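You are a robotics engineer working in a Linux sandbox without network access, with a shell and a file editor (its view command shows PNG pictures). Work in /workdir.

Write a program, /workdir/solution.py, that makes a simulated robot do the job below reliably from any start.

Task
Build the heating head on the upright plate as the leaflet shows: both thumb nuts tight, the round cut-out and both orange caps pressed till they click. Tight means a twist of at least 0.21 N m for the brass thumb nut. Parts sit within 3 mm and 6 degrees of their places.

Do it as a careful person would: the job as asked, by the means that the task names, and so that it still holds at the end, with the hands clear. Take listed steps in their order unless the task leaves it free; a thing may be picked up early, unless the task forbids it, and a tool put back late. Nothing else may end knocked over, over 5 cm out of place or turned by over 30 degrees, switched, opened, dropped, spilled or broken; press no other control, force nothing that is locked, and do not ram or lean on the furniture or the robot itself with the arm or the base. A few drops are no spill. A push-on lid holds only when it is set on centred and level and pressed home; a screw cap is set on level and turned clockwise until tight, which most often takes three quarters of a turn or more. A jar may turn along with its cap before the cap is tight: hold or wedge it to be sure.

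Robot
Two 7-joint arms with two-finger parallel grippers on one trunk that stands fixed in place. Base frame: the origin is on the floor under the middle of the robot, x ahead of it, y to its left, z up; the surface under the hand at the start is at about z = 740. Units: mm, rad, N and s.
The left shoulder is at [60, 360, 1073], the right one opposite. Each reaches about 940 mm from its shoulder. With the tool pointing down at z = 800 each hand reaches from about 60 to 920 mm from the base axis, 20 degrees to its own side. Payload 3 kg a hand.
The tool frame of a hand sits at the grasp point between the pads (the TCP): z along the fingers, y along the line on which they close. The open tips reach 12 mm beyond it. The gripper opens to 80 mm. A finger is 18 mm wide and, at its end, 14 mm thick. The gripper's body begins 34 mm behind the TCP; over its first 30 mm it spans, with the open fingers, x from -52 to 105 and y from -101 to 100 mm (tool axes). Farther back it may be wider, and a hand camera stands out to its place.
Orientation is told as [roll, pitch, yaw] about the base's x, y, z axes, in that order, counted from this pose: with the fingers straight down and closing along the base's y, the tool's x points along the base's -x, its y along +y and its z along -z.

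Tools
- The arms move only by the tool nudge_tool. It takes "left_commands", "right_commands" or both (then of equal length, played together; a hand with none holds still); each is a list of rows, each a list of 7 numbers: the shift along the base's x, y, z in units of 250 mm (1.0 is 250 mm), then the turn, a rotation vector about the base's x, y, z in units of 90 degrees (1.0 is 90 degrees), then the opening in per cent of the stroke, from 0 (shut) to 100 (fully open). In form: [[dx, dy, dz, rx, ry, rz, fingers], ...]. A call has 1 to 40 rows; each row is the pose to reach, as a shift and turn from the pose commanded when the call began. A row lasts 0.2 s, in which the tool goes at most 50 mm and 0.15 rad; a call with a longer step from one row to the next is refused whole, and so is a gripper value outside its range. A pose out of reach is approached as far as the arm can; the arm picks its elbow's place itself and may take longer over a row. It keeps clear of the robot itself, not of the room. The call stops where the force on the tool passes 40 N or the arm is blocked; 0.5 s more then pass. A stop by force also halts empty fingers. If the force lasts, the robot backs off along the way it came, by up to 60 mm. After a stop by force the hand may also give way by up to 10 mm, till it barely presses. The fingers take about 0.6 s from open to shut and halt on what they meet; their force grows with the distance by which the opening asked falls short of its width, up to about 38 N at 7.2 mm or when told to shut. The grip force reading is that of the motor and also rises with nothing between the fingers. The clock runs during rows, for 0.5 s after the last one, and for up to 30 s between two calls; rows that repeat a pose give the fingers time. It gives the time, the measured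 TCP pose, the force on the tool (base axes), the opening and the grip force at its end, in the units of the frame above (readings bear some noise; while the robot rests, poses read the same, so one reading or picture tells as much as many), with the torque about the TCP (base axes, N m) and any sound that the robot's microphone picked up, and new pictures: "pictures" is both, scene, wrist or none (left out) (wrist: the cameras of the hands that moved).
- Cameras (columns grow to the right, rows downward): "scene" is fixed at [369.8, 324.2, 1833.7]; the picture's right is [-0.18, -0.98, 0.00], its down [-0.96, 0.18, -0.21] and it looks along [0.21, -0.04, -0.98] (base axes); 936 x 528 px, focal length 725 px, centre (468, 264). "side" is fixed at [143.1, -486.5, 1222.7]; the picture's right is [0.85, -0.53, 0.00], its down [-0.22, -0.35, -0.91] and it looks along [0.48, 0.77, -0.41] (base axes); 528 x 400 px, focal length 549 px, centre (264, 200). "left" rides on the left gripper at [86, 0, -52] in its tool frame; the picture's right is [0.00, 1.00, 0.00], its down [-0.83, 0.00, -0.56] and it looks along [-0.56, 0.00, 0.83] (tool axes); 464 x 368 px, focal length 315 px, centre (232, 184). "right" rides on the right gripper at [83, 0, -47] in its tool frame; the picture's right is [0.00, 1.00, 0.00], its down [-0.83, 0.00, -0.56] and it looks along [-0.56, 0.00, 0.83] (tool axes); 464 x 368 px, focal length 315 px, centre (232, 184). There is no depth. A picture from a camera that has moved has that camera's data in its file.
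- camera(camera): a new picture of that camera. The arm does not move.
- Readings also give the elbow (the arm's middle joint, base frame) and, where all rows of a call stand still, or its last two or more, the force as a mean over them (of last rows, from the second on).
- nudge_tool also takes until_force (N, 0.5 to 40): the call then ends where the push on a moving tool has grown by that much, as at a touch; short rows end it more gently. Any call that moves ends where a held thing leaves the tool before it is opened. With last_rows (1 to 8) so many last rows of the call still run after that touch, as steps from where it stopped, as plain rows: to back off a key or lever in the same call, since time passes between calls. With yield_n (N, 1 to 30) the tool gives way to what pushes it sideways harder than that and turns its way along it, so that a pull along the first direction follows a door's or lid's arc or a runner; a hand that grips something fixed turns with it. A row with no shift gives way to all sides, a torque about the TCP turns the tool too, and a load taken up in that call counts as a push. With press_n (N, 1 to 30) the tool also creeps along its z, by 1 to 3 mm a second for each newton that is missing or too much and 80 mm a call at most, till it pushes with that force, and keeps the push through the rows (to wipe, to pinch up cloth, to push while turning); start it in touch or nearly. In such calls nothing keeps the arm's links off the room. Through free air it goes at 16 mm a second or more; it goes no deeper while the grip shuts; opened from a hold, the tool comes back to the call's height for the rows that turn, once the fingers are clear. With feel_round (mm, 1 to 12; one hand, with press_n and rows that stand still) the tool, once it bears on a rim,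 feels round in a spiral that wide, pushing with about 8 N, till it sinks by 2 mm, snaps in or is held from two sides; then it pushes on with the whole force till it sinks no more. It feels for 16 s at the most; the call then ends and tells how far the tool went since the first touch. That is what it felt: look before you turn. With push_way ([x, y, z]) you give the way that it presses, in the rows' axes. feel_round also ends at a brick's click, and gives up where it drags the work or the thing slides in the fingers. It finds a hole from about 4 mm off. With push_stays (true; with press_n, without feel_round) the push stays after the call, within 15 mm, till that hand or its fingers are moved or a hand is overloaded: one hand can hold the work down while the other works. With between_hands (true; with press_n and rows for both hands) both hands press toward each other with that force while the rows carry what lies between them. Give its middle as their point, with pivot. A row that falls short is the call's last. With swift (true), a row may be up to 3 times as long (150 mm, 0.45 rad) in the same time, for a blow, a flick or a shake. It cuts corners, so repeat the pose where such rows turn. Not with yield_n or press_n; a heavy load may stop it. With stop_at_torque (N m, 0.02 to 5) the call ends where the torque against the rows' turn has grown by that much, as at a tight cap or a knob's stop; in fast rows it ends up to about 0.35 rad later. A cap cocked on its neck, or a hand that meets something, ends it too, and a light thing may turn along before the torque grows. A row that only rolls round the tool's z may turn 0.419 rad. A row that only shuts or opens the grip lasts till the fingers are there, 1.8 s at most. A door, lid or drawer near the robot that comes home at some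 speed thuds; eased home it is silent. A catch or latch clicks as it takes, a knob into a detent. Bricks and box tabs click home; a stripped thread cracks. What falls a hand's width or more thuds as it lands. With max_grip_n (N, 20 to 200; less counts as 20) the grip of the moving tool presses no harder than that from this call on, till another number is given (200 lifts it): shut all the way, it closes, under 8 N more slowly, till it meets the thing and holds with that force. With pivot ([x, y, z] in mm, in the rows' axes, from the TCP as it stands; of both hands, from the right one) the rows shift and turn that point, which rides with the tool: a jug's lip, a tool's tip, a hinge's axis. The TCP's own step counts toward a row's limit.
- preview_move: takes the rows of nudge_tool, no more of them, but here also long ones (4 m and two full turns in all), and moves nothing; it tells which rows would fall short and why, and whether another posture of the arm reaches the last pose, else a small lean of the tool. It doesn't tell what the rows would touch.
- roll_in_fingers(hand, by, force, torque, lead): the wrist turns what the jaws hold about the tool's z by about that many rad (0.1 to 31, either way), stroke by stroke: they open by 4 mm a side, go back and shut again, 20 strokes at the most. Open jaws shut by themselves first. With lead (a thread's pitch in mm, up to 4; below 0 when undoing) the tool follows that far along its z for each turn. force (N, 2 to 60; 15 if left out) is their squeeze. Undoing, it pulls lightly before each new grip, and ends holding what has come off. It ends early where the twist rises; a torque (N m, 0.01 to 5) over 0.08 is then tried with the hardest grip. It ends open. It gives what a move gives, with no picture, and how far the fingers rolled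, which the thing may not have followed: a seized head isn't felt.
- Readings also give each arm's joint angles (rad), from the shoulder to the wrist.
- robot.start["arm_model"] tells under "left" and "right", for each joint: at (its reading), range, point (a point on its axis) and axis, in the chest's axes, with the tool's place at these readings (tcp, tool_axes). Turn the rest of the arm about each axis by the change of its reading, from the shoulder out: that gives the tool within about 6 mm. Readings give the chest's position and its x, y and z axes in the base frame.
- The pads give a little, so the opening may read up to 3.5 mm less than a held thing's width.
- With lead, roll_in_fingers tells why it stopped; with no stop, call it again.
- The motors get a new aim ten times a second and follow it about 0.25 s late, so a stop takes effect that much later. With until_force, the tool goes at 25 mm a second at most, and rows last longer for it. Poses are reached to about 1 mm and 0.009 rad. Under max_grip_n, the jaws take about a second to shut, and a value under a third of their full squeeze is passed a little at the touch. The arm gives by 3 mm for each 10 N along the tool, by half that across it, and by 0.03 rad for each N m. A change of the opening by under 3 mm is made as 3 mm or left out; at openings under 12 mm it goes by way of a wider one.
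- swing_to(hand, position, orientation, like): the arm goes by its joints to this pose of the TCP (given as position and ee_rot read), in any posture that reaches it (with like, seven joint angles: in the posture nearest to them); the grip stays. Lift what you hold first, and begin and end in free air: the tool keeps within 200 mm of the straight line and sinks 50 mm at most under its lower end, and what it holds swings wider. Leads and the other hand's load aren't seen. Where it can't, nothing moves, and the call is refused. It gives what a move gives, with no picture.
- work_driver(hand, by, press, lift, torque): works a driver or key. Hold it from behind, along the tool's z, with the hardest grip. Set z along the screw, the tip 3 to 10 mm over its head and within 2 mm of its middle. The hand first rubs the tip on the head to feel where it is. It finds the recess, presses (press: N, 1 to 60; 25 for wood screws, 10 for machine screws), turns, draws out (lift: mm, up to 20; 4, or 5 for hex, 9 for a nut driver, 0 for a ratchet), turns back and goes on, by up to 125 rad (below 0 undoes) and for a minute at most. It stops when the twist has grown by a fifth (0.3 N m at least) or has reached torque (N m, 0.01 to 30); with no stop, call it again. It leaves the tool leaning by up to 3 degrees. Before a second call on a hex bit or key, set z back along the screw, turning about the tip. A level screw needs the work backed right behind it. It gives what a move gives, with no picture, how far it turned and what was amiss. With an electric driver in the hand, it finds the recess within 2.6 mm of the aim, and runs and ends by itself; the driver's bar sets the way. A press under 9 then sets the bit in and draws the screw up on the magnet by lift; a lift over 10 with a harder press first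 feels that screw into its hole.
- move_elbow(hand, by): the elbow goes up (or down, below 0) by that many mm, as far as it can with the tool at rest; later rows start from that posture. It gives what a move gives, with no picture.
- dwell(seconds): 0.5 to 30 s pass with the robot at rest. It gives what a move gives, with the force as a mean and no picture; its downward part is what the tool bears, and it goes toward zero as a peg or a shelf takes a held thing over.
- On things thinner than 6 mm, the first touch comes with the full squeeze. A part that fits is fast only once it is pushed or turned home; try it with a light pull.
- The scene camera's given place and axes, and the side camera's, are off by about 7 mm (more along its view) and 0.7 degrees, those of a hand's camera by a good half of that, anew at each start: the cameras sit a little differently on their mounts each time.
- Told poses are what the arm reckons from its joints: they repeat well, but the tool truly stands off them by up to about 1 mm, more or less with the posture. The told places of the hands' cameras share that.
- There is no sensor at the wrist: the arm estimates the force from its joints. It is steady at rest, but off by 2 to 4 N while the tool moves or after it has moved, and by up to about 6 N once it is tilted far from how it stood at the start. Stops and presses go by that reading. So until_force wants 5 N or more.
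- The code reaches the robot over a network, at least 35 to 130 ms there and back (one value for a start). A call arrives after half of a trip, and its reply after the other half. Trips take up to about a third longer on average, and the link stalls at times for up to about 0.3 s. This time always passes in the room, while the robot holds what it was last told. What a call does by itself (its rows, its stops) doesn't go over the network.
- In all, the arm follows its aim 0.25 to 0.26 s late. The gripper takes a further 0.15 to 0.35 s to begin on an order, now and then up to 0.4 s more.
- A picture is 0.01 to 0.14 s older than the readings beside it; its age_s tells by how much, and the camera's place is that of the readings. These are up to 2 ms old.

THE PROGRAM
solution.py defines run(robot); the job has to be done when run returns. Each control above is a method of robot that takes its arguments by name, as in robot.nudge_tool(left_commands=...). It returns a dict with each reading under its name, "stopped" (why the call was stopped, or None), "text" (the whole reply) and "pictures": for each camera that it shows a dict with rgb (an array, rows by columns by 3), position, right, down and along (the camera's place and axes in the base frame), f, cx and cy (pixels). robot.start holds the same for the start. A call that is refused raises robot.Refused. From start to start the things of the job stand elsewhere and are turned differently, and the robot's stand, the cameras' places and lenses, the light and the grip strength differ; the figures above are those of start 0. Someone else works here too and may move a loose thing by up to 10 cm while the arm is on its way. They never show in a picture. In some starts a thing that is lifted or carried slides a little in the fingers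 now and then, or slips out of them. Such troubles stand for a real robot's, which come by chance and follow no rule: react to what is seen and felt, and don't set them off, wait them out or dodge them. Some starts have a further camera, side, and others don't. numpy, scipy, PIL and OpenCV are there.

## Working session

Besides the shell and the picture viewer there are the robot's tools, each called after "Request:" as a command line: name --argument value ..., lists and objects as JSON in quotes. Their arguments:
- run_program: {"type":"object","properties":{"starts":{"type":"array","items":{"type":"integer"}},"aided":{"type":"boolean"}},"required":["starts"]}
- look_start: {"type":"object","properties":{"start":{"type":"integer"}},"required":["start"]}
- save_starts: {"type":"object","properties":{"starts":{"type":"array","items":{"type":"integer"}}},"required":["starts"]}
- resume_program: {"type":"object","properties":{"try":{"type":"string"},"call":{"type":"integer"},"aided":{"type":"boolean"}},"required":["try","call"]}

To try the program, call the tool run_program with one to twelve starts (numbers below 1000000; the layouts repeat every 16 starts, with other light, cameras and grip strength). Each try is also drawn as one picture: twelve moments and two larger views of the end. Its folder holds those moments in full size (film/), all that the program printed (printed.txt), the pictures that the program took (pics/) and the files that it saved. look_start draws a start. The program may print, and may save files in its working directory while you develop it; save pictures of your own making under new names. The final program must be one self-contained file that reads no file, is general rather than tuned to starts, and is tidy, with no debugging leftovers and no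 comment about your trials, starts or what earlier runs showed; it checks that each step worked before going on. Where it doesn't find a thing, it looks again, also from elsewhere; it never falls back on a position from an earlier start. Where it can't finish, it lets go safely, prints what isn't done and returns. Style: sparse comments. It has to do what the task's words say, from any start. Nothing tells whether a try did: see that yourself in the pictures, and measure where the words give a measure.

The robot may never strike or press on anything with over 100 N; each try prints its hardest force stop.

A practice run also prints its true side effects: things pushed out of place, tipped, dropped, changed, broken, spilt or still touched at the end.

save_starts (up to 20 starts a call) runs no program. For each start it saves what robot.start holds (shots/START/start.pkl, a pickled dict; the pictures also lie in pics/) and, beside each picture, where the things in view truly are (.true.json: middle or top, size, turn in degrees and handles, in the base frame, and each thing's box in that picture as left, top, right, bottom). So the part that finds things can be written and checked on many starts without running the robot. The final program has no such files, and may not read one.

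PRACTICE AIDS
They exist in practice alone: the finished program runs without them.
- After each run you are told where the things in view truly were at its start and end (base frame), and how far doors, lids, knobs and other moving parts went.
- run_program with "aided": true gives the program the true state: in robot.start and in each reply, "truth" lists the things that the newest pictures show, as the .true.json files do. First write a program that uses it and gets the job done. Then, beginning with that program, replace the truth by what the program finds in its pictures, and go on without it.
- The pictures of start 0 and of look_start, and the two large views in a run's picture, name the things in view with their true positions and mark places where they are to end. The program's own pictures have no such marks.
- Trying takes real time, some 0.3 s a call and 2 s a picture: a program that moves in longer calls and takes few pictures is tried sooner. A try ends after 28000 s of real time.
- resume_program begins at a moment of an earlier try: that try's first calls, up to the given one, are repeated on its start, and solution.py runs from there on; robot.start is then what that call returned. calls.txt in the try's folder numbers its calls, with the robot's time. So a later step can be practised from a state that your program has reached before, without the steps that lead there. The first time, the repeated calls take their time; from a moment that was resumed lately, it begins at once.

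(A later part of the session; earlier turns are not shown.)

Request:
run_program --starts '[16,17,18,21,24,25,26,27,28,29,30,31]'

```text
start 16: the program ran to its end; ended at 76 s after 58 calls; force stops 0; side effects: none; picture: runs/011_start16/film.png
truly, at the start (base frame, mm): hairpin heating element middle [632.0, 525.0, 804.0], turned -90.0 degrees; brass heat sensor middle [522.0, 412.0, 763.0], turned 21.0 degrees; red thermal link middle [477.0, 520.0, 758.0], turned 118.0 degrees; blue ceramic bead middle [684.0, 158.0, 746.0], turned -140.0 degrees; steel spacer middle [758.0, 261.0, 749.0], turned -62.0 degrees; white ceramic bush middle [574.0, 503.0, 775.0], turned -90.0 degrees; blue ceramic bead middle [655.0, -139.0, 746.0], turned -8.0 degrees; steel spacer middle [642.0, 156.0, 757.0], turned 92.0 degrees; white ceramic bush middle [574.0, 463.0, 775.0], turned -90.0 degrees; steel heat shield middle [722.0, 548.0, 746.0], turned -91.0 degrees; brown insulating pad middle [571.0, 252.0, 745.0], turned 95.0 degrees; black flange middle [744.0, 29.0, 746.0], turned 40.0 degrees; yellow earth tag middle [605.0, 83.0, 753.0], turned -102.0 degrees; steel washer middle [632.0, 38.0, 749.0], turned -94.0 degrees; brass thumb nut middle [507.0, -10.0, 747.0], turned -165.0 degrees; orange terminal cap middle [714.0, 417.0, 746.0], turned -75.0 degrees
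truly, at the end (base frame, mm): hairpin heating element middle [632.0, 525.0, 804.0], turned -90.0 degrees; brass heat sensor middle [522.0, 412.0, 763.0], turned 21.0 degrees; red thermal link middle [477.0, 520.0, 758.0], turned 118.0 degrees; blue ceramic bead middle [684.0, 158.0, 746.0], turned -140.0 degrees; steel spacer middle [758.0, 261.0, 749.0], turned -62.0 degrees; white ceramic bush middle [574.0, 503.0, 775.0], turned -90.0 degrees; blue ceramic bead middle [655.0, -139.0, 746.0], turned -8.0 degrees; steel spacer middle [642.0, 156.0, 757.0], turned 92.0 degrees; white ceramic bush middle [574.0, 463.0, 775.0], turned -90.0 degrees; steel heat shield middle [722.0, 548.0, 746.0], turned -91.0 degrees; brown insulating pad middle [571.0, 252.0, 745.0], turned 95.0 degrees; black flange middle [744.0, 29.0, 746.0], turned 40.0 degrees; yellow earth tag middle [605.0, 83.0, 753.0], turned -102.0 degrees; steel washer middle [632.0, 38.0, 749.0], turned -94.0 degrees; brass thumb nut middle [507.0, -10.0, 747.0], turned -165.0 degrees; orange terminal cap middle [714.0, 417.0, 746.0], turned -75.0 degrees

start 17: the program ran to its end; ended at 68 s after 58 calls; force stops 0; side effects: none; picture: runs/011_start17/film.png
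truly, at the start (base frame, mm): hairpin heating element middle [682.0, 575.0, 804.0], turned -90.0 degrees; brass heat sensor middle [817.0, 524.0, 763.0], turned -62.0 degrees; red thermal link middle [671.0, 339.0, 768.0], turned -91.0 degrees; blue ceramic bead middle [661.0, 128.0, 754.0], turned 41.0 degrees; steel spacer middle [625.0, -43.0, 749.0], turned 22.0 degrees; white ceramic bush middle [624.0, 553.0, 775.0], turned -90.0 degrees; blue ceramic bead middle [530.0, 327.0, 746.0], turned 107.0 degrees; steel spacer middle [604.0, 265.0, 749.0], turned 174.0 degrees; white ceramic bush middle [624.0, 513.0, 775.0], turned -90.0 degrees; steel heat shield middle [701.0, 817.0, 746.0], turned 163.0 degrees; brown insulating pad middle [789.0, 195.0, 745.0], turned 176.0 degrees; black flange middle [829.0, 54.0, 746.0], turned -6.0 degrees; yellow earth tag middle [668.0, 160.0, 753.0], turned -88.0 degrees; steel washer middle [689.0, 85.0, 749.0], turned -79.0 degrees; brass thumb nut middle [829.0, 275.0, 747.0], turned -84.0 degrees; orange terminal cap middle [516.0, 582.0, 746.0], turned 54.0 degrees
truly, at the end (base frame, mm): hairpin heating element middle [682.0, 575.0, 804.0], turned -90.0 degrees; brass heat sensor middle [817.0, 524.0, 763.0], turned -62.0 degrees; red thermal link middle [671.0, 339.0, 768.0], turned -91.0 degrees; blue ceramic bead middle [661.0, 128.0, 754.0], turned 41.0 degrees; steel spacer middle [625.0, -43.0, 749.0], turned 22.0 degrees; white ceramic bush middle [624.0, 553.0, 775.0], turned -90.0 degrees; blue ceramic bead middle [530.0, 327.0, 746.0], turned 107.0 degrees; steel spacer middle [604.0, 265.0, 749.0], turned 174.0 degrees; white ceramic bush middle [624.0, 513.0, 775.0], turned -90.0 degrees;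 steel heat shield middle [701.0, 817.0, 746.0], turned 163.0 degrees; brown insulating pad middle [789.0, 195.0, 745.0], turned 176.0 degrees; black flange middle [829.0, 54.0, 746.0], turned -6.0 degrees; yellow earth tag middle [668.0, 160.0, 753.0], turned -88.0 degrees; steel washer middle [689.0, 85.0, 749.0], turned -79.0 degrees; brass thumb nut middle [829.0, 275.0, 747.0], turned -84.0 degrees; orange terminal cap middle [516.0, 582.0, 746.0], turned 54.0 degrees

start 18: the program ran to its end; ended at 76 s after 58 calls; force stops 0; side effects: none; picture: runs/011_start18/film.png
truly, at the start (base frame, mm): hairpin heating element middle [582.0, 475.0, 804.0], turned -90.0 degrees; brass heat sensor middle [630.0, 479.0, 763.0], turned 5.0 degrees; red thermal link middle [486.0, 393.0, 758.0], turned 67.0 degrees; blue ceramic bead middle [692.0, -35.0, 746.0], turned 1.0 degrees; steel spacer middle [529.0, -97.0, 749.0], turned 133.0 degrees; white ceramic bush middle [524.0, 453.0, 775.0], turned -90.0 degrees; blue ceramic bead middle [646.0, -45.0, 746.0], turned -78.0 degrees; steel spacer middle [488.0, 181.0, 749.0], turned -10.0 degrees; white ceramic bush middle [524.0, 413.0, 775.0], turned -90.0 degrees; steel heat shield middle [707.0, 436.0, 746.0], turned -93.0 degrees; brown insulating pad middle [416.0, 268.0, 745.0], turned 7.0 degrees; black flange middle [687.0, 66.0, 746.0], turned 58.0 degrees; yellow earth tag middle [559.0, 36.0, 753.0], turned -80.0 degrees; steel washer middle [536.0, 79.0, 749.0], turned -73.0 degrees; brass thumb nut middle [783.0, -2.0, 747.0], turned 125.0 degrees; orange terminal cap middle [445.0, 433.0, 746.0], turned -98.0 degrees
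truly, at the end (base frame, mm): hairpin heating element middle [582.0, 475.0, 804.0], turned -90.0 degrees; brass heat sensor middle [630.0, 479.0, 763.0], turned 5.0 degrees; red thermal link middle [486.0, 393.0, 758.0], turned 67.0 degrees; blue ceramic bead middle [692.0, -35.0, 746.0], turned 1.0 degrees; steel spacer middle [529.0, -97.0, 749.0], turned 133.0 degrees; white ceramic bush middle [524.0, 453.0, 775.0], turned -90.0 degrees; blue ceramic bead middle [646.0, -45.0, 746.0], turned -78.0 degrees; steel spacer middle [488.0, 181.0, 749.0], turned -10.0 degrees; white ceramic bush middle [524.0, 413.0, 775.0], turned -90.0 degrees; steel heat shield middle [707.0, 436.0, 746.0], turned -93.0 degrees; brown insulating pad middle [416.0, 268.0, 745.0], turned 7.0 degrees; black flange middle [687.0, 66.0, 746.0], turned 58.0 degrees; yellow earth tag middle [559.0, 36.0, 753.0], turned -80.0 degrees; steel washer middle [536.0, 79.0, 749.0], turned -73.0 degrees; brass thumb nut middle [783.0, -2.0, 747.0], turned 125.0 degrees; orange terminal cap middle [445.0, 433.0, 746.0], turned -98.0 degrees

start 21: the program ran to its end; ended at 70 s after 58 calls; force stops 0; side effects: none; picture: runs/011_start21/film.png
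truly, at the start (base frame, mm): hairpin heating element middle [682.0, 525.0, 804.0], turned -90.0 degrees; brass heat sensor middle [515.0, 445.0, 763.0], turned 83.0 degrees; red thermal link middle [767.0, 310.0, 758.0], turned 75.0 degrees; blue ceramic bead middle [827.0, 265.0, 746.0], turned -171.0 degrees; steel spacer middle [619.0, 306.0, 749.0], turned 116.0 degrees; white ceramic bush middle [624.0, 503.0, 775.0], turned -90.0 degrees; blue ceramic bead middle [529.0, 261.0, 746.0], turned 32.0 degrees; steel spacer middle [575.0, -28.0, 749.0], turned 169.0 degrees; white ceramic bush middle [624.0, 463.0, 775.0], turned -90.0 degrees; steel heat shield middle [760.0, 563.0, 746.0], turned 99.0 degrees; brown insulating pad middle [525.0, 162.0, 745.0], turned 114.0 degrees; black flange middle [818.0, 99.0, 746.0], turned 114.0 degrees; yellow earth tag middle [654.0, 113.0, 758.0], turned -85.0 degrees; steel washer middle [665.0, 77.0, 749.0], turned -109.0 degrees; brass thumb nut middle [731.0, -45.0, 747.0], turned 37.0 degrees; orange terminal cap middle [609.0, 651.0, 746.0], turned -67.0 degrees
truly, at the end (base frame, mm): hairpin heating element middle [682.0, 525.0, 804.0], turned -90.0 degrees; brass heat sensor middle [515.0, 445.0, 763.0], turned 83.0 degrees; red thermal link middle [767.0, 310.0, 758.0], turned 75.0 degrees; blue ceramic bead middle [827.0, 265.0, 746.0], turned -171.0 degrees; steel spacer middle [619.0, 306.0, 749.0], turned 116.0 degrees; white ceramic bush middle [624.0, 503.0, 775.0], turned -90.0 degrees; blue ceramic bead middle [529.0, 261.0, 746.0], turned 32.0 degrees; steel spacer middle [575.0, -28.0, 749.0], turned 169.0 degrees; white ceramic bush middle [624.0, 463.0, 775.0], turned -90.0 degrees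; steel heat shield middle [760.0, 563.0, 746.0], turned 99.0 degrees; brown insulating pad middle [525.0, 162.0, 745.0], turned 114.0 degrees; black flange middle [818.0, 99.0, 746.0], turned 114.0 degrees; yellow earth tag middle [654.0, 113.0, 758.0], turned -85.0 degrees; steel washer middle [665.0, 77.0, 749.0], turned -109.0 degrees; brass thumb nut middle [731.0, -45.0, 747.0], turned 37.0 degrees; orange terminal cap middle [609.0, 651.0, 746.0], turned -67.0 degrees

start 24: the program ran to its end; ended at 71 s after 58 calls; force stops 0; side effects: none; picture: runs/011_start24/film.png
truly, at the start (base frame, mm): hairpin heating element middle [682.0, 625.0, 804.0], turned -90.0 degrees; brass heat sensor middle [756.0, 633.0, 763.0], turned -5.0 degrees; red thermal link middle [667.0, 813.0, 758.0], turned -1.0 degrees; blue ceramic bead middle [767.0, 544.0, 746.0], turned 69.0 degrees; steel spacer middle [699.0, -4.0, 749.0], turned 136.0 degrees; white ceramic bush middle [624.0, 603.0, 775.0], turned -90.0 degrees; blue ceramic bead middle [610.0, 290.0, 746.0], turned 75.0 degrees; steel spacer middle [613.0, 362.0, 749.0], turned -124.0 degrees; white ceramic bush middle [624.0, 563.0, 775.0], turned -90.0 degrees; steel heat shield middle [492.0, 673.0, 746.0], turned -92.0 degrees; brown insulating pad middle [530.0, 410.0, 745.0], turned 100.0 degrees; black flange middle [804.0, 413.0, 746.0], turned 91.0 degrees; yellow earth tag middle [646.0, 217.0, 760.0], turned -75.0 degrees; steel washer middle [666.0, 139.0, 749.0], turned -101.0 degrees; brass thumb nut middle [864.0, 123.0, 747.0], turned 71.0 degrees; orange terminal cap middle [787.0, 593.0, 746.0], turned 81.0 degrees
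truly, at the end (base frame, mm): hairpin heating element middle [682.0, 625.0, 804.0], turned -90.0 degrees; brass heat sensor middle [756.0, 633.0, 763.0], turned -5.0 degrees; red thermal link middle [667.0, 813.0, 758.0], turned -1.0 degrees; blue ceramic bead middle [767.0, 544.0, 746.0], turned 69.0 degrees; steel spacer middle [699.0, -4.0, 749.0], turned 136.0 degrees; white ceramic bush middle [624.0, 603.0, 775.0], turned -90.0 degrees; blue ceramic bead middle [610.0, 290.0, 746.0], turned 75.0 degrees; steel spacer middle [613.0, 362.0, 749.0], turned -124.0 degrees; white ceramic bush middle [624.0, 563.0, 775.0], turned -90.0 degrees; steel heat shield middle [492.0, 673.0, 746.0], turned -92.0 degrees; brown insulating pad middle [530.0, 410.0, 745.0], turned 100.0 degrees; black flange middle [804.0, 413.0, 746.0], turned 91.0 degrees; yellow earth tag middle [646.0, 217.0, 760.0], turned -75.0 degrees; steel washer middle [666.0, 139.0, 749.0], turned -101.0 degrees; brass thumb nut middle [864.0, 123.0, 747.0], turned 71.0 degrees; orange terminal cap middle [787.0, 593.0, 746.0], turned 81.0 degrees

start 25: the program ran to its end; ended at 76 s after 58 calls; force stops 0; side effects: none; picture: runs/011_start25/film.png
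truly, at the start (base frame, mm): hairpin heating element middle [582.0, 575.0, 804.0], turned -90.0 degrees; brass heat sensor middle [640.0, 601.0, 763.0], turned 21.0 degrees; red thermal link middle [450.0, 579.0, 758.0], turned 37.0 degrees; blue ceramic bead middle [543.0, 133.0, 754.0], turned 159.0 degrees; steel spacer middle [404.0, 214.0, 749.0], turned 159.0 degrees; white ceramic bush middle [524.0, 553.0, 775.0], turned -90.0 degrees; blue ceramic bead middle [449.0, 200.0, 746.0], turned 35.0 degrees; steel spacer middle [648.0, 317.0, 759.0], turned 175.0 degrees; white ceramic bush middle [524.0, 513.0, 775.0], turned -90.0 degrees; steel heat shield middle [723.0, 705.0, 746.0], turned 115.0 degrees; brown insulating pad middle [371.0, 384.0, 745.0], turned 173.0 degrees; black flange middle [693.0, 31.0, 746.0], turned -161.0 degrees; yellow earth tag middle [550.0, 174.0, 761.0], turned -84.0 degrees; steel washer middle [583.0, 104.0, 749.0], turned -107.0 degrees; brass thumb nut middle [474.0, 308.0, 747.0], turned 74.0 degrees; orange terminal cap middle [379.0, 510.0, 746.0], turned -12.0 degrees
truly, at the end (base frame, mm): hairpin heating element middle [582.0, 575.0, 804.0], turned -90.0 degrees; brass heat sensor middle [640.0, 601.0, 763.0], turned 21.0 degrees; red thermal link middle [450.0, 579.0, 758.0], turned 37.0 degrees; blue ceramic bead middle [543.0, 133.0, 754.0], turned 159.0 degrees; steel spacer middle [404.0, 214.0, 749.0], turned 159.0 degrees; white ceramic bush middle [524.0, 553.0, 775.0], turned -90.0 degrees; blue ceramic bead middle [449.0, 200.0, 746.0], turned 35.0 degrees; steel spacer middle [648.0, 317.0, 759.0], turned 175.0 degrees; white ceramic bush middle [524.0, 513.0, 775.0], turned -90.0 degrees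; steel heat shield middle [723.0, 705.0, 746.0], turned 115.0 degrees; brown insulating pad middle [371.0, 384.0, 745.0], turned 173.0 degrees; black flange middle [693.0, 31.0, 746.0], turned -161.0 degrees; yellow earth tag middle [550.0, 174.0, 761.0], turned -84.0 degrees; steel washer middle [583.0, 104.0, 749.0], turned -107.0 degrees; brass thumb nut middle [474.0, 308.0, 747.0], turned 74.0 degrees; orange terminal cap middle [379.0, 510.0, 746.0], turned -12.0 degrees

start 26: the program ran to its end; ended at 76 s after 58 calls; force stops 0; side effects: none; picture: runs/011_start26/film.png
truly, at the start (base frame, mm): hairpin heating element middle [582.0, 575.0, 804.0], turned -90.0 degrees; brass heat sensor middle [551.0, 413.0, 763.0], turned 148.0 degrees; red thermal link middle [581.0, 455.0, 758.0], turned 41.0 degrees; blue ceramic bead middle [737.0, 0.0, 746.0], turned 163.0 degrees; steel spacer middle [521.0, 311.0, 749.0], turned -62.0 degrees; white ceramic bush middle [524.0, 553.0, 775.0], turned -90.0 degrees; blue ceramic bead middle [476.0, 336.0, 746.0], turned 13.0 degrees; steel spacer middle [542.0, 2.0, 749.0], turned 74.0 degrees; white ceramic bush middle [524.0, 513.0, 775.0], turned -90.0 degrees; steel heat shield middle [684.0, 534.0, 746.0], turned -79.0 degrees; brown insulating pad middle [359.0, 285.0, 745.0], turned -27.0 degrees; black flange middle [412.0, 89.0, 746.0], turned -11.0 degrees; yellow earth tag middle [551.0, 171.0, 762.0], turned -87.0 degrees; steel washer middle [558.0, 118.0, 749.0], turned -105.0 degrees; brass thumb nut middle [720.0, 53.0, 747.0], turned 131.0 degrees; orange terminal cap middle [476.0, 532.0, 746.0], turned 122.0 degrees
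truly, at the end (base frame, mm): hairpin heating element middle [582.0, 575.0, 804.0], turned -90.0 degrees; brass heat sensor middle [551.0, 413.0, 763.0], turned 148.0 degrees; red thermal link middle [581.0, 455.0, 758.0], turned 41.0 degrees; blue ceramic bead middle [737.0, 0.0, 746.0], turned 163.0 degrees; steel spacer middle [521.0, 311.0, 749.0], turned -62.0 degrees; white ceramic bush middle [524.0, 553.0, 775.0], turned -90.0 degrees; blue ceramic bead middle [476.0, 336.0, 746.0], turned 13.0 degrees; steel spacer middle [542.0, 2.0, 749.0], turned 74.0 degrees; white ceramic bush middle [524.0, 513.0, 775.0], turned -90.0 degrees; steel heat shield middle [684.0, 534.0, 746.0], turned -79.0 degrees; brown insulating pad middle [359.0, 285.0, 745.0], turned -27.0 degrees; black flange middle [412.0, 89.0, 746.0], turned -11.0 degrees; yellow earth tag middle [551.0, 171.0, 762.0], turned -87.0 degrees; steel washer middle [558.0, 118.0, 749.0], turned -105.0 degrees; brass thumb nut middle [720.0, 53.0, 747.0], turned 131.0 degrees; orange terminal cap middle [476.0, 532.0, 746.0], turned 122.0 degrees

start 27: the program ran to its end; ended at 75 s after 58 calls; force stops 0; side effects: none; picture: runs/011_start27/film.png
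truly, at the start (base frame, mm): hairpin heating element middle [582.0, 625.0, 804.0], turned -90.0 degrees; brass heat sensor middle [536.0, 499.0, 763.0], turned -68.0 degrees; red thermal link middle [509.0, 826.0, 758.0], turned -103.0 degrees; blue ceramic bead middle [389.0, 237.0, 746.0], turned -171.0 degrees; steel spacer middle [727.0, 402.0, 749.0], turned 133.0 degrees; white ceramic bush middle [524.0, 603.0, 775.0], turned -90.0 degrees; blue ceramic bead middle [505.0, 316.0, 746.0], turned -171.0 degrees; steel spacer middle [689.0, 118.0, 749.0], turned 76.0 degrees; white ceramic bush middle [524.0, 563.0, 775.0], turned -90.0 degrees; steel heat shield middle [722.0, 561.0, 746.0], turned -88.0 degrees; brown insulating pad middle [432.0, 400.0, 745.0], turned 153.0 degrees; black flange middle [693.0, 269.0, 746.0], turned -114.0 degrees; yellow earth tag middle [571.0, 211.0, 753.0], turned -86.0 degrees; steel washer middle [549.0, 171.0, 749.0], turned -114.0 degrees; brass thumb nut middle [360.0, 309.0, 747.0], turned -145.0 degrees; orange terminal cap middle [466.0, 610.0, 746.0], turned -51.0 degrees
truly, at the end (base frame, mm): hairpin heating element middle [582.0, 625.0, 804.0], turned -90.0 degrees; brass heat sensor middle [536.0, 499.0, 763.0], turned -68.0 degrees; red thermal link middle [509.0, 826.0, 758.0], turned -103.0 degrees; blue ceramic bead middle [389.0, 237.0, 746.0], turned -171.0 degrees; steel spacer middle [727.0, 402.0, 749.0], turned 133.0 degrees; white ceramic bush middle [524.0, 603.0, 775.0], turned -90.0 degrees; blue ceramic bead middle [505.0, 316.0, 746.0], turned -171.0 degrees; steel spacer middle [689.0, 118.0, 749.0], turned 76.0 degrees; white ceramic bush middle [524.0, 563.0, 775.0], turned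 -90.0 degrees; steel heat shield middle [722.0, 561.0, 746.0], turned -88.0 degrees; brown insulating pad middle [432.0, 400.0, 745.0], turned 153.0 degrees; black flange middle [693.0, 269.0, 746.0], turned -114.0 degrees; yellow earth tag middle [571.0, 211.0, 753.0], turned -86.0 degrees; steel washer middle [549.0, 171.0, 749.0], turned -114.0 degrees; brass thumb nut middle [360.0, 309.0, 747.0], turned -145.0 degrees; orange terminal cap middle [466.0, 610.0, 746.0], turned -51.0 degrees

start 28: the program ran to its end; ended at 71 s after 58 calls; force stops 0; side effects: none; picture: runs/011_start28/film.png
truly, at the start (base frame, mm): hairpin heating element middle [632.0, 525.0, 804.0], turned -90.0 degrees; brass heat sensor middle [570.0, 191.0, 763.0], turned -58.0 degrees; red thermal link middle [373.0, 580.0, 758.0], turned 152.0 degrees; blue ceramic bead middle [574.0, 29.0, 754.0], turned -164.0 degrees; steel spacer middle [575.0, 246.0, 749.0], turned -6.0 degrees; white ceramic bush middle [574.0, 503.0, 775.0], turned -90.0 degrees; blue ceramic bead middle [620.0, 308.0, 756.0], turned 76.0 degrees; steel spacer middle [612.0, 88.0, 757.0], turned -30.0 degrees; white ceramic bush middle [574.0, 463.0, 775.0], turned -90.0 degrees; steel heat shield middle [406.0, 657.0, 746.0], turned -93.0 degrees; brown insulating pad middle [767.0, 367.0, 745.0], turned -72.0 degrees; black flange middle [782.0, 27.0, 746.0], turned 11.0 degrees; yellow earth tag middle [613.0, 125.0, 763.0], turned -90.0 degrees; steel washer middle [612.0, 39.0, 749.0], turned -85.0 degrees; brass thumb nut middle [429.0, 7.0, 747.0], turned 89.0 degrees; orange terminal cap middle [656.0, 637.0, 746.0], turned 92.0 degrees
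truly, at the end (base frame, mm): hairpin heating element middle [632.0, 525.0, 804.0], turned -90.0 degrees; brass heat sensor middle [570.0, 191.0, 763.0], turned -58.0 degrees; red thermal link middle [373.0, 580.0, 758.0], turned 152.0 degrees; blue ceramic bead middle [574.0, 29.0, 754.0], turned -164.0 degrees; steel spacer middle [575.0, 246.0, 749.0], turned -6.0 degrees; white ceramic bush middle [574.0, 503.0, 775.0], turned -90.0 degrees; blue ceramic bead middle [620.0, 308.0, 756.0], turned 76.0 degrees; steel spacer middle [612.0, 88.0, 757.0], turned -30.0 degrees; white ceramic bush middle [574.0, 463.0, 775.0], turned -90.0 degrees; steel heat shield middle [406.0, 657.0, 746.0], turned -93.0 degrees; brown insulating pad middle [767.0, 367.0, 745.0], turned -72.0 degrees; black flange middle [782.0, 27.0, 746.0], turned 11.0 degrees; yellow earth tag middle [613.0, 125.0, 763.0], turned -90.0 degrees; steel washer middle [612.0, 39.0, 749.0], turned -85.0 degrees; brass thumb nut middle [429.0, 7.0, 747.0], turned 89.0 degrees; orange terminal cap middle [656.0, 637.0, 746.0], turned 92.0 degrees

start 29: the program ran to its end; ended at 71 s after 58 calls; force stops 0; side effects: none; picture: runs/011_start29/film.png
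truly, at the start (base frame, mm): hairpin heating element middle [632.0, 525.0, 804.0], turned -90.0 degrees; brass heat sensor middle [724.0, 666.0, 763.0], turned 36.0 degrees; red thermal link middle [552.0, 354.0, 758.0], turned -160.0 degrees; blue ceramic bead middle [482.0, 55.0, 746.0], turned -32.0 degrees; steel spacer middle [556.0, 237.0, 749.0], turned 141.0 degrees; white ceramic bush middle [574.0, 503.0, 775.0], turned -90.0 degrees; blue ceramic bead middle [695.0, 61.0, 746.0], turned -12.0 degrees; steel spacer middle [400.0, 23.0, 749.0], turned -64.0 degrees; white ceramic bush middle [574.0, 463.0, 775.0], turned -90.0 degrees; steel heat shield middle [410.0, 399.0, 746.0], turned 6.0 degrees; brown insulating pad middle [417.0, 199.0, 745.0], turned -98.0 degrees; black flange middle [793.0, 45.0, 746.0], turned -126.0 degrees; yellow earth tag middle [604.0, 107.0, 753.0], turned -66.0 degrees; steel washer middle [609.0, 58.0, 749.0], turned -81.0 degrees; brass thumb nut middle [739.0, 236.0, 747.0], turned -155.0 degrees; orange terminal cap middle [706.0, 478.0, 746.0], turned 15.0 degrees
truly, at the end (base frame, mm): hairpin heating element middle [632.0, 525.0, 804.0], turned -90.0 degrees; brass heat sensor middle [724.0, 666.0, 763.0], turned 36.0 degrees; red thermal link middle [552.0, 354.0, 758.0], turned -160.0 degrees; blue ceramic bead middle [482.0, 55.0, 746.0], turned -32.0 degrees; steel spacer middle [556.0, 237.0, 749.0], turned 141.0 degrees; white ceramic bush middle [574.0, 503.0, 775.0], turned -90.0 degrees; blue ceramic bead middle [695.0, 61.0, 746.0], turned -12.0 degrees; steel spacer middle [400.0, 23.0, 749.0], turned -64.0 degrees; white ceramic bush middle [574.0, 463.0, 775.0], turned -90.0 degrees; steel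 heat shield middle [410.0, 399.0, 746.0], turned 6.0 degrees; brown insulating pad middle [417.0, 199.0, 745.0], turned -98.0 degrees; black flange middle [793.0, 45.0, 746.0], turned -126.0 degrees; yellow earth tag middle [604.0, 107.0, 753.0], turned -66.0 degrees; steel washer middle [609.0, 58.0, 749.0], turned -81.0 degrees; brass thumb nut middle [739.0, 236.0, 747.0], turned -155.0 degrees; orange terminal cap middle [706.0, 478.0, 746.0], turned 15.0 degrees

start 30: the program ran to its end; ended at 74 s after 58 calls; force stops 0; side effects: none; picture: runs/011_start30/film.png
truly, at the start (base frame, mm): hairpin heating element middle [632.0, 575.0, 804.0], turned -90.0 degrees; brass heat sensor middle [545.0, 738.0, 763.0], turned 118.0 degrees; red thermal link middle [499.0, 416.0, 758.0], turned -90.0 degrees; blue ceramic bead middle [802.0, 101.0, 746.0], turned -40.0 degrees; steel spacer middle [541.0, 331.0, 749.0], turned 3.0 degrees; white ceramic bush middle [574.0, 553.0, 775.0], turned -90.0 degrees; blue ceramic bead middle [558.0, 254.0, 746.0], turned 159.0 degrees; steel spacer middle [358.0, 299.0, 749.0], turned 168.0 degrees; white ceramic bush middle [574.0, 513.0, 775.0], turned -90.0 degrees; steel heat shield middle [730.0, 552.0, 746.0], turned -94.0 degrees; brown insulating pad middle [450.0, 397.0, 745.0], turned 115.0 degrees; black flange middle [714.0, 103.0, 746.0], turned -119.0 degrees; yellow earth tag middle [600.0, 143.0, 753.0], turned -59.0 degrees; steel washer middle [631.0, 87.0, 749.0], turned -115.0 degrees; brass thumb nut middle [476.0, 224.0, 747.0], turned -92.0 degrees; orange terminal cap middle [713.0, 652.0, 746.0], turned 28.0 degrees
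truly, at the end (base frame, mm): hairpin heating element middle [632.0, 575.0, 804.0], turned -90.0 degrees; brass heat sensor middle [545.0, 738.0, 763.0], turned 118.0 degrees; red thermal link middle [499.0, 416.0, 758.0], turned -90.0 degrees; blue ceramic bead middle [802.0, 101.0, 746.0], turned -40.0 degrees; steel spacer middle [541.0, 331.0, 749.0], turned 3.0 degrees; white ceramic bush middle [574.0, 553.0, 775.0], turned -90.0 degrees; blue ceramic bead middle [558.0, 254.0, 746.0], turned 159.0 degrees; steel spacer middle [358.0, 299.0, 749.0], turned 168.0 degrees; white ceramic bush middle [574.0, 513.0, 775.0], turned -90.0 degrees; steel heat shield middle [730.0, 552.0, 746.0], turned -94.0 degrees; brown insulating pad middle [450.0, 397.0, 745.0], turned 115.0 degrees; black flange middle [714.0, 103.0, 746.0], turned -119.0 degrees; yellow earth tag middle [600.0, 143.0, 753.0], turned -59.0 degrees; steel washer middle [631.0, 87.0, 749.0], turned -115.0 degrees; brass thumb nut middle [476.0, 224.0, 747.0], turned -92.0 degrees; orange terminal cap middle [713.0, 652.0, 746.0], turned 28.0 degrees

start 31: the program ran to its end; ended at 73 s after 58 calls; force stops 0; side effects: none; picture: runs/011_start31/film.png
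truly, at the start (base frame, mm): hairpin heating element middle [582.0, 475.0, 804.0], turned -90.0 degrees; brass heat sensor middle [496.0, 350.0, 763.0], turned -154.0 degrees; red thermal link middle [366.0, 246.0, 758.0], turned 151.0 degrees; blue ceramic bead middle [740.0, 325.0, 746.0], turned 84.0 degrees; steel spacer middle [424.0, 316.0, 749.0], turned -107.0 degrees; white ceramic bush middle [524.0, 453.0, 775.0], turned -90.0 degrees; blue ceramic bead middle [540.0, -11.0, 754.0], turned 143.0 degrees; steel spacer middle [506.0, 308.0, 749.0], turned 24.0 degrees; white ceramic bush middle [524.0, 413.0, 775.0], turned -90.0 degrees; steel heat shield middle [691.0, 484.0, 746.0], turned -179.0 degrees; brown insulating pad middle [441.0, 199.0, 745.0], turned 34.0 degrees; black flange middle [695.0, 94.0, 746.0], turned -141.0 degrees; yellow earth tag middle [568.0, 56.0, 753.0], turned -79.0 degrees; steel washer middle [591.0, -29.0, 749.0], turned -90.0 degrees; brass thumb nut middle [443.0, -17.0, 747.0], turned 88.0 degrees; orange terminal cap middle [358.0, 332.0, 746.0], turned -29.0 degrees
truly, at the end (base frame, mm): hairpin heating element middle [582.0, 475.0, 804.0], turned -90.0 degrees; brass heat sensor middle [496.0, 350.0, 763.0], turned -154.0 degrees; red thermal link middle [366.0, 246.0, 758.0], turned 151.0 degrees; blue ceramic bead middle [740.0, 325.0, 746.0], turned 84.0 degrees; steel spacer middle [424.0, 316.0, 749.0], turned -107.0 degrees; white ceramic bush middle [524.0, 453.0, 775.0], turned -90.0 degrees; blue ceramic bead middle [540.0, -11.0, 754.0], turned 143.0 degrees; steel spacer middle [506.0, 308.0, 749.0], turned 24.0 degrees; white ceramic bush middle [524.0, 413.0, 775.0], turned -90.0 degrees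; steel heat shield middle [691.0, 484.0, 746.0], turned -179.0 degrees; brown insulating pad middle [441.0, 199.0, 745.0], turned 34.0 degrees; black flange middle [695.0, 94.0, 746.0], turned -141.0 degrees; yellow earth tag middle [568.0, 56.0, 753.0], turned -79.0 degrees; steel washer middle [591.0, -29.0, 749.0], turned -90.0 degrees; brass thumb nut middle [443.0, -17.0, 747.0], turned 88.0 degrees; orange terminal cap middle [358.0, 332.0, 746.0], turned -29.0 degrees
```

```bash
cd /workdir; ls; ls dev src data | head -100; tail -20 /tmp/n1.log; ps aux | grep python | head
```

```text
data
dev
lib0.py
mont.py
pics
runs
shots
solution.py
src
start0
v
data:
syn_11_0.pkl
syn_11_1.pkl
syn_11_10.pkl
syn_11_11.pkl
syn_11_12.pkl
syn_11_13.pkl
syn_11_14.pkl
syn_11_15.pkl
syn_11_16.pkl
syn_11_17.pkl
syn_11_18.pkl
syn_11_19.pkl
syn_11_2.pkl
syn_11_20.pkl
syn_11_21.pkl
syn_11_22.pkl
syn_11_23.pkl
syn_11_24.pkl
syn_11_25.pkl
syn_11_26.pkl
syn_11_27.pkl
syn_11_28.pkl
syn_11_29.pkl
syn_11_3.pkl
syn_11_30.pkl
syn_11_31.pkl
syn_11_32.pkl
syn_11_33.pkl
syn_11_34.pkl
syn_11_35.pkl
syn_11_36.pkl
syn_11_37.pkl
syn_11_38.pkl
syn_11_39.pkl
syn_11_4.pkl
syn_11_5.pkl
syn_11_6.pkl
syn_11_7.pkl
syn_11_8.pkl
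syn_11_9.pkl

dev:
__pycache__
ba.py
dims.py
geo.py
harness.py
leaflet.png
lib.py
mech.py
n1.pkl
net.py
ovl.py
seg.py
show.py
synth.py
t0.002.pkl
t0.003.pkl
t0.006.pkl
t0.008.pkl
t1.py
t2.py
tex.py

src:
a_shapes.py
b_arm.py
0.00 step 1 loss 3.7787 0.5616
0.04 step 1248 loss 0.8588 0.2918
0.09 step 2409 loss 0.4085 0.1597
0.13 step 3671 loss 0.3419 0.1487
0.17 step 4872 loss 0.3067 0.1326
0.22 step 6095 loss 0.2980 0.1272
agent     2751  0.0  0.0   4320  2628 ?        S    16:48   0:00 grep python
```

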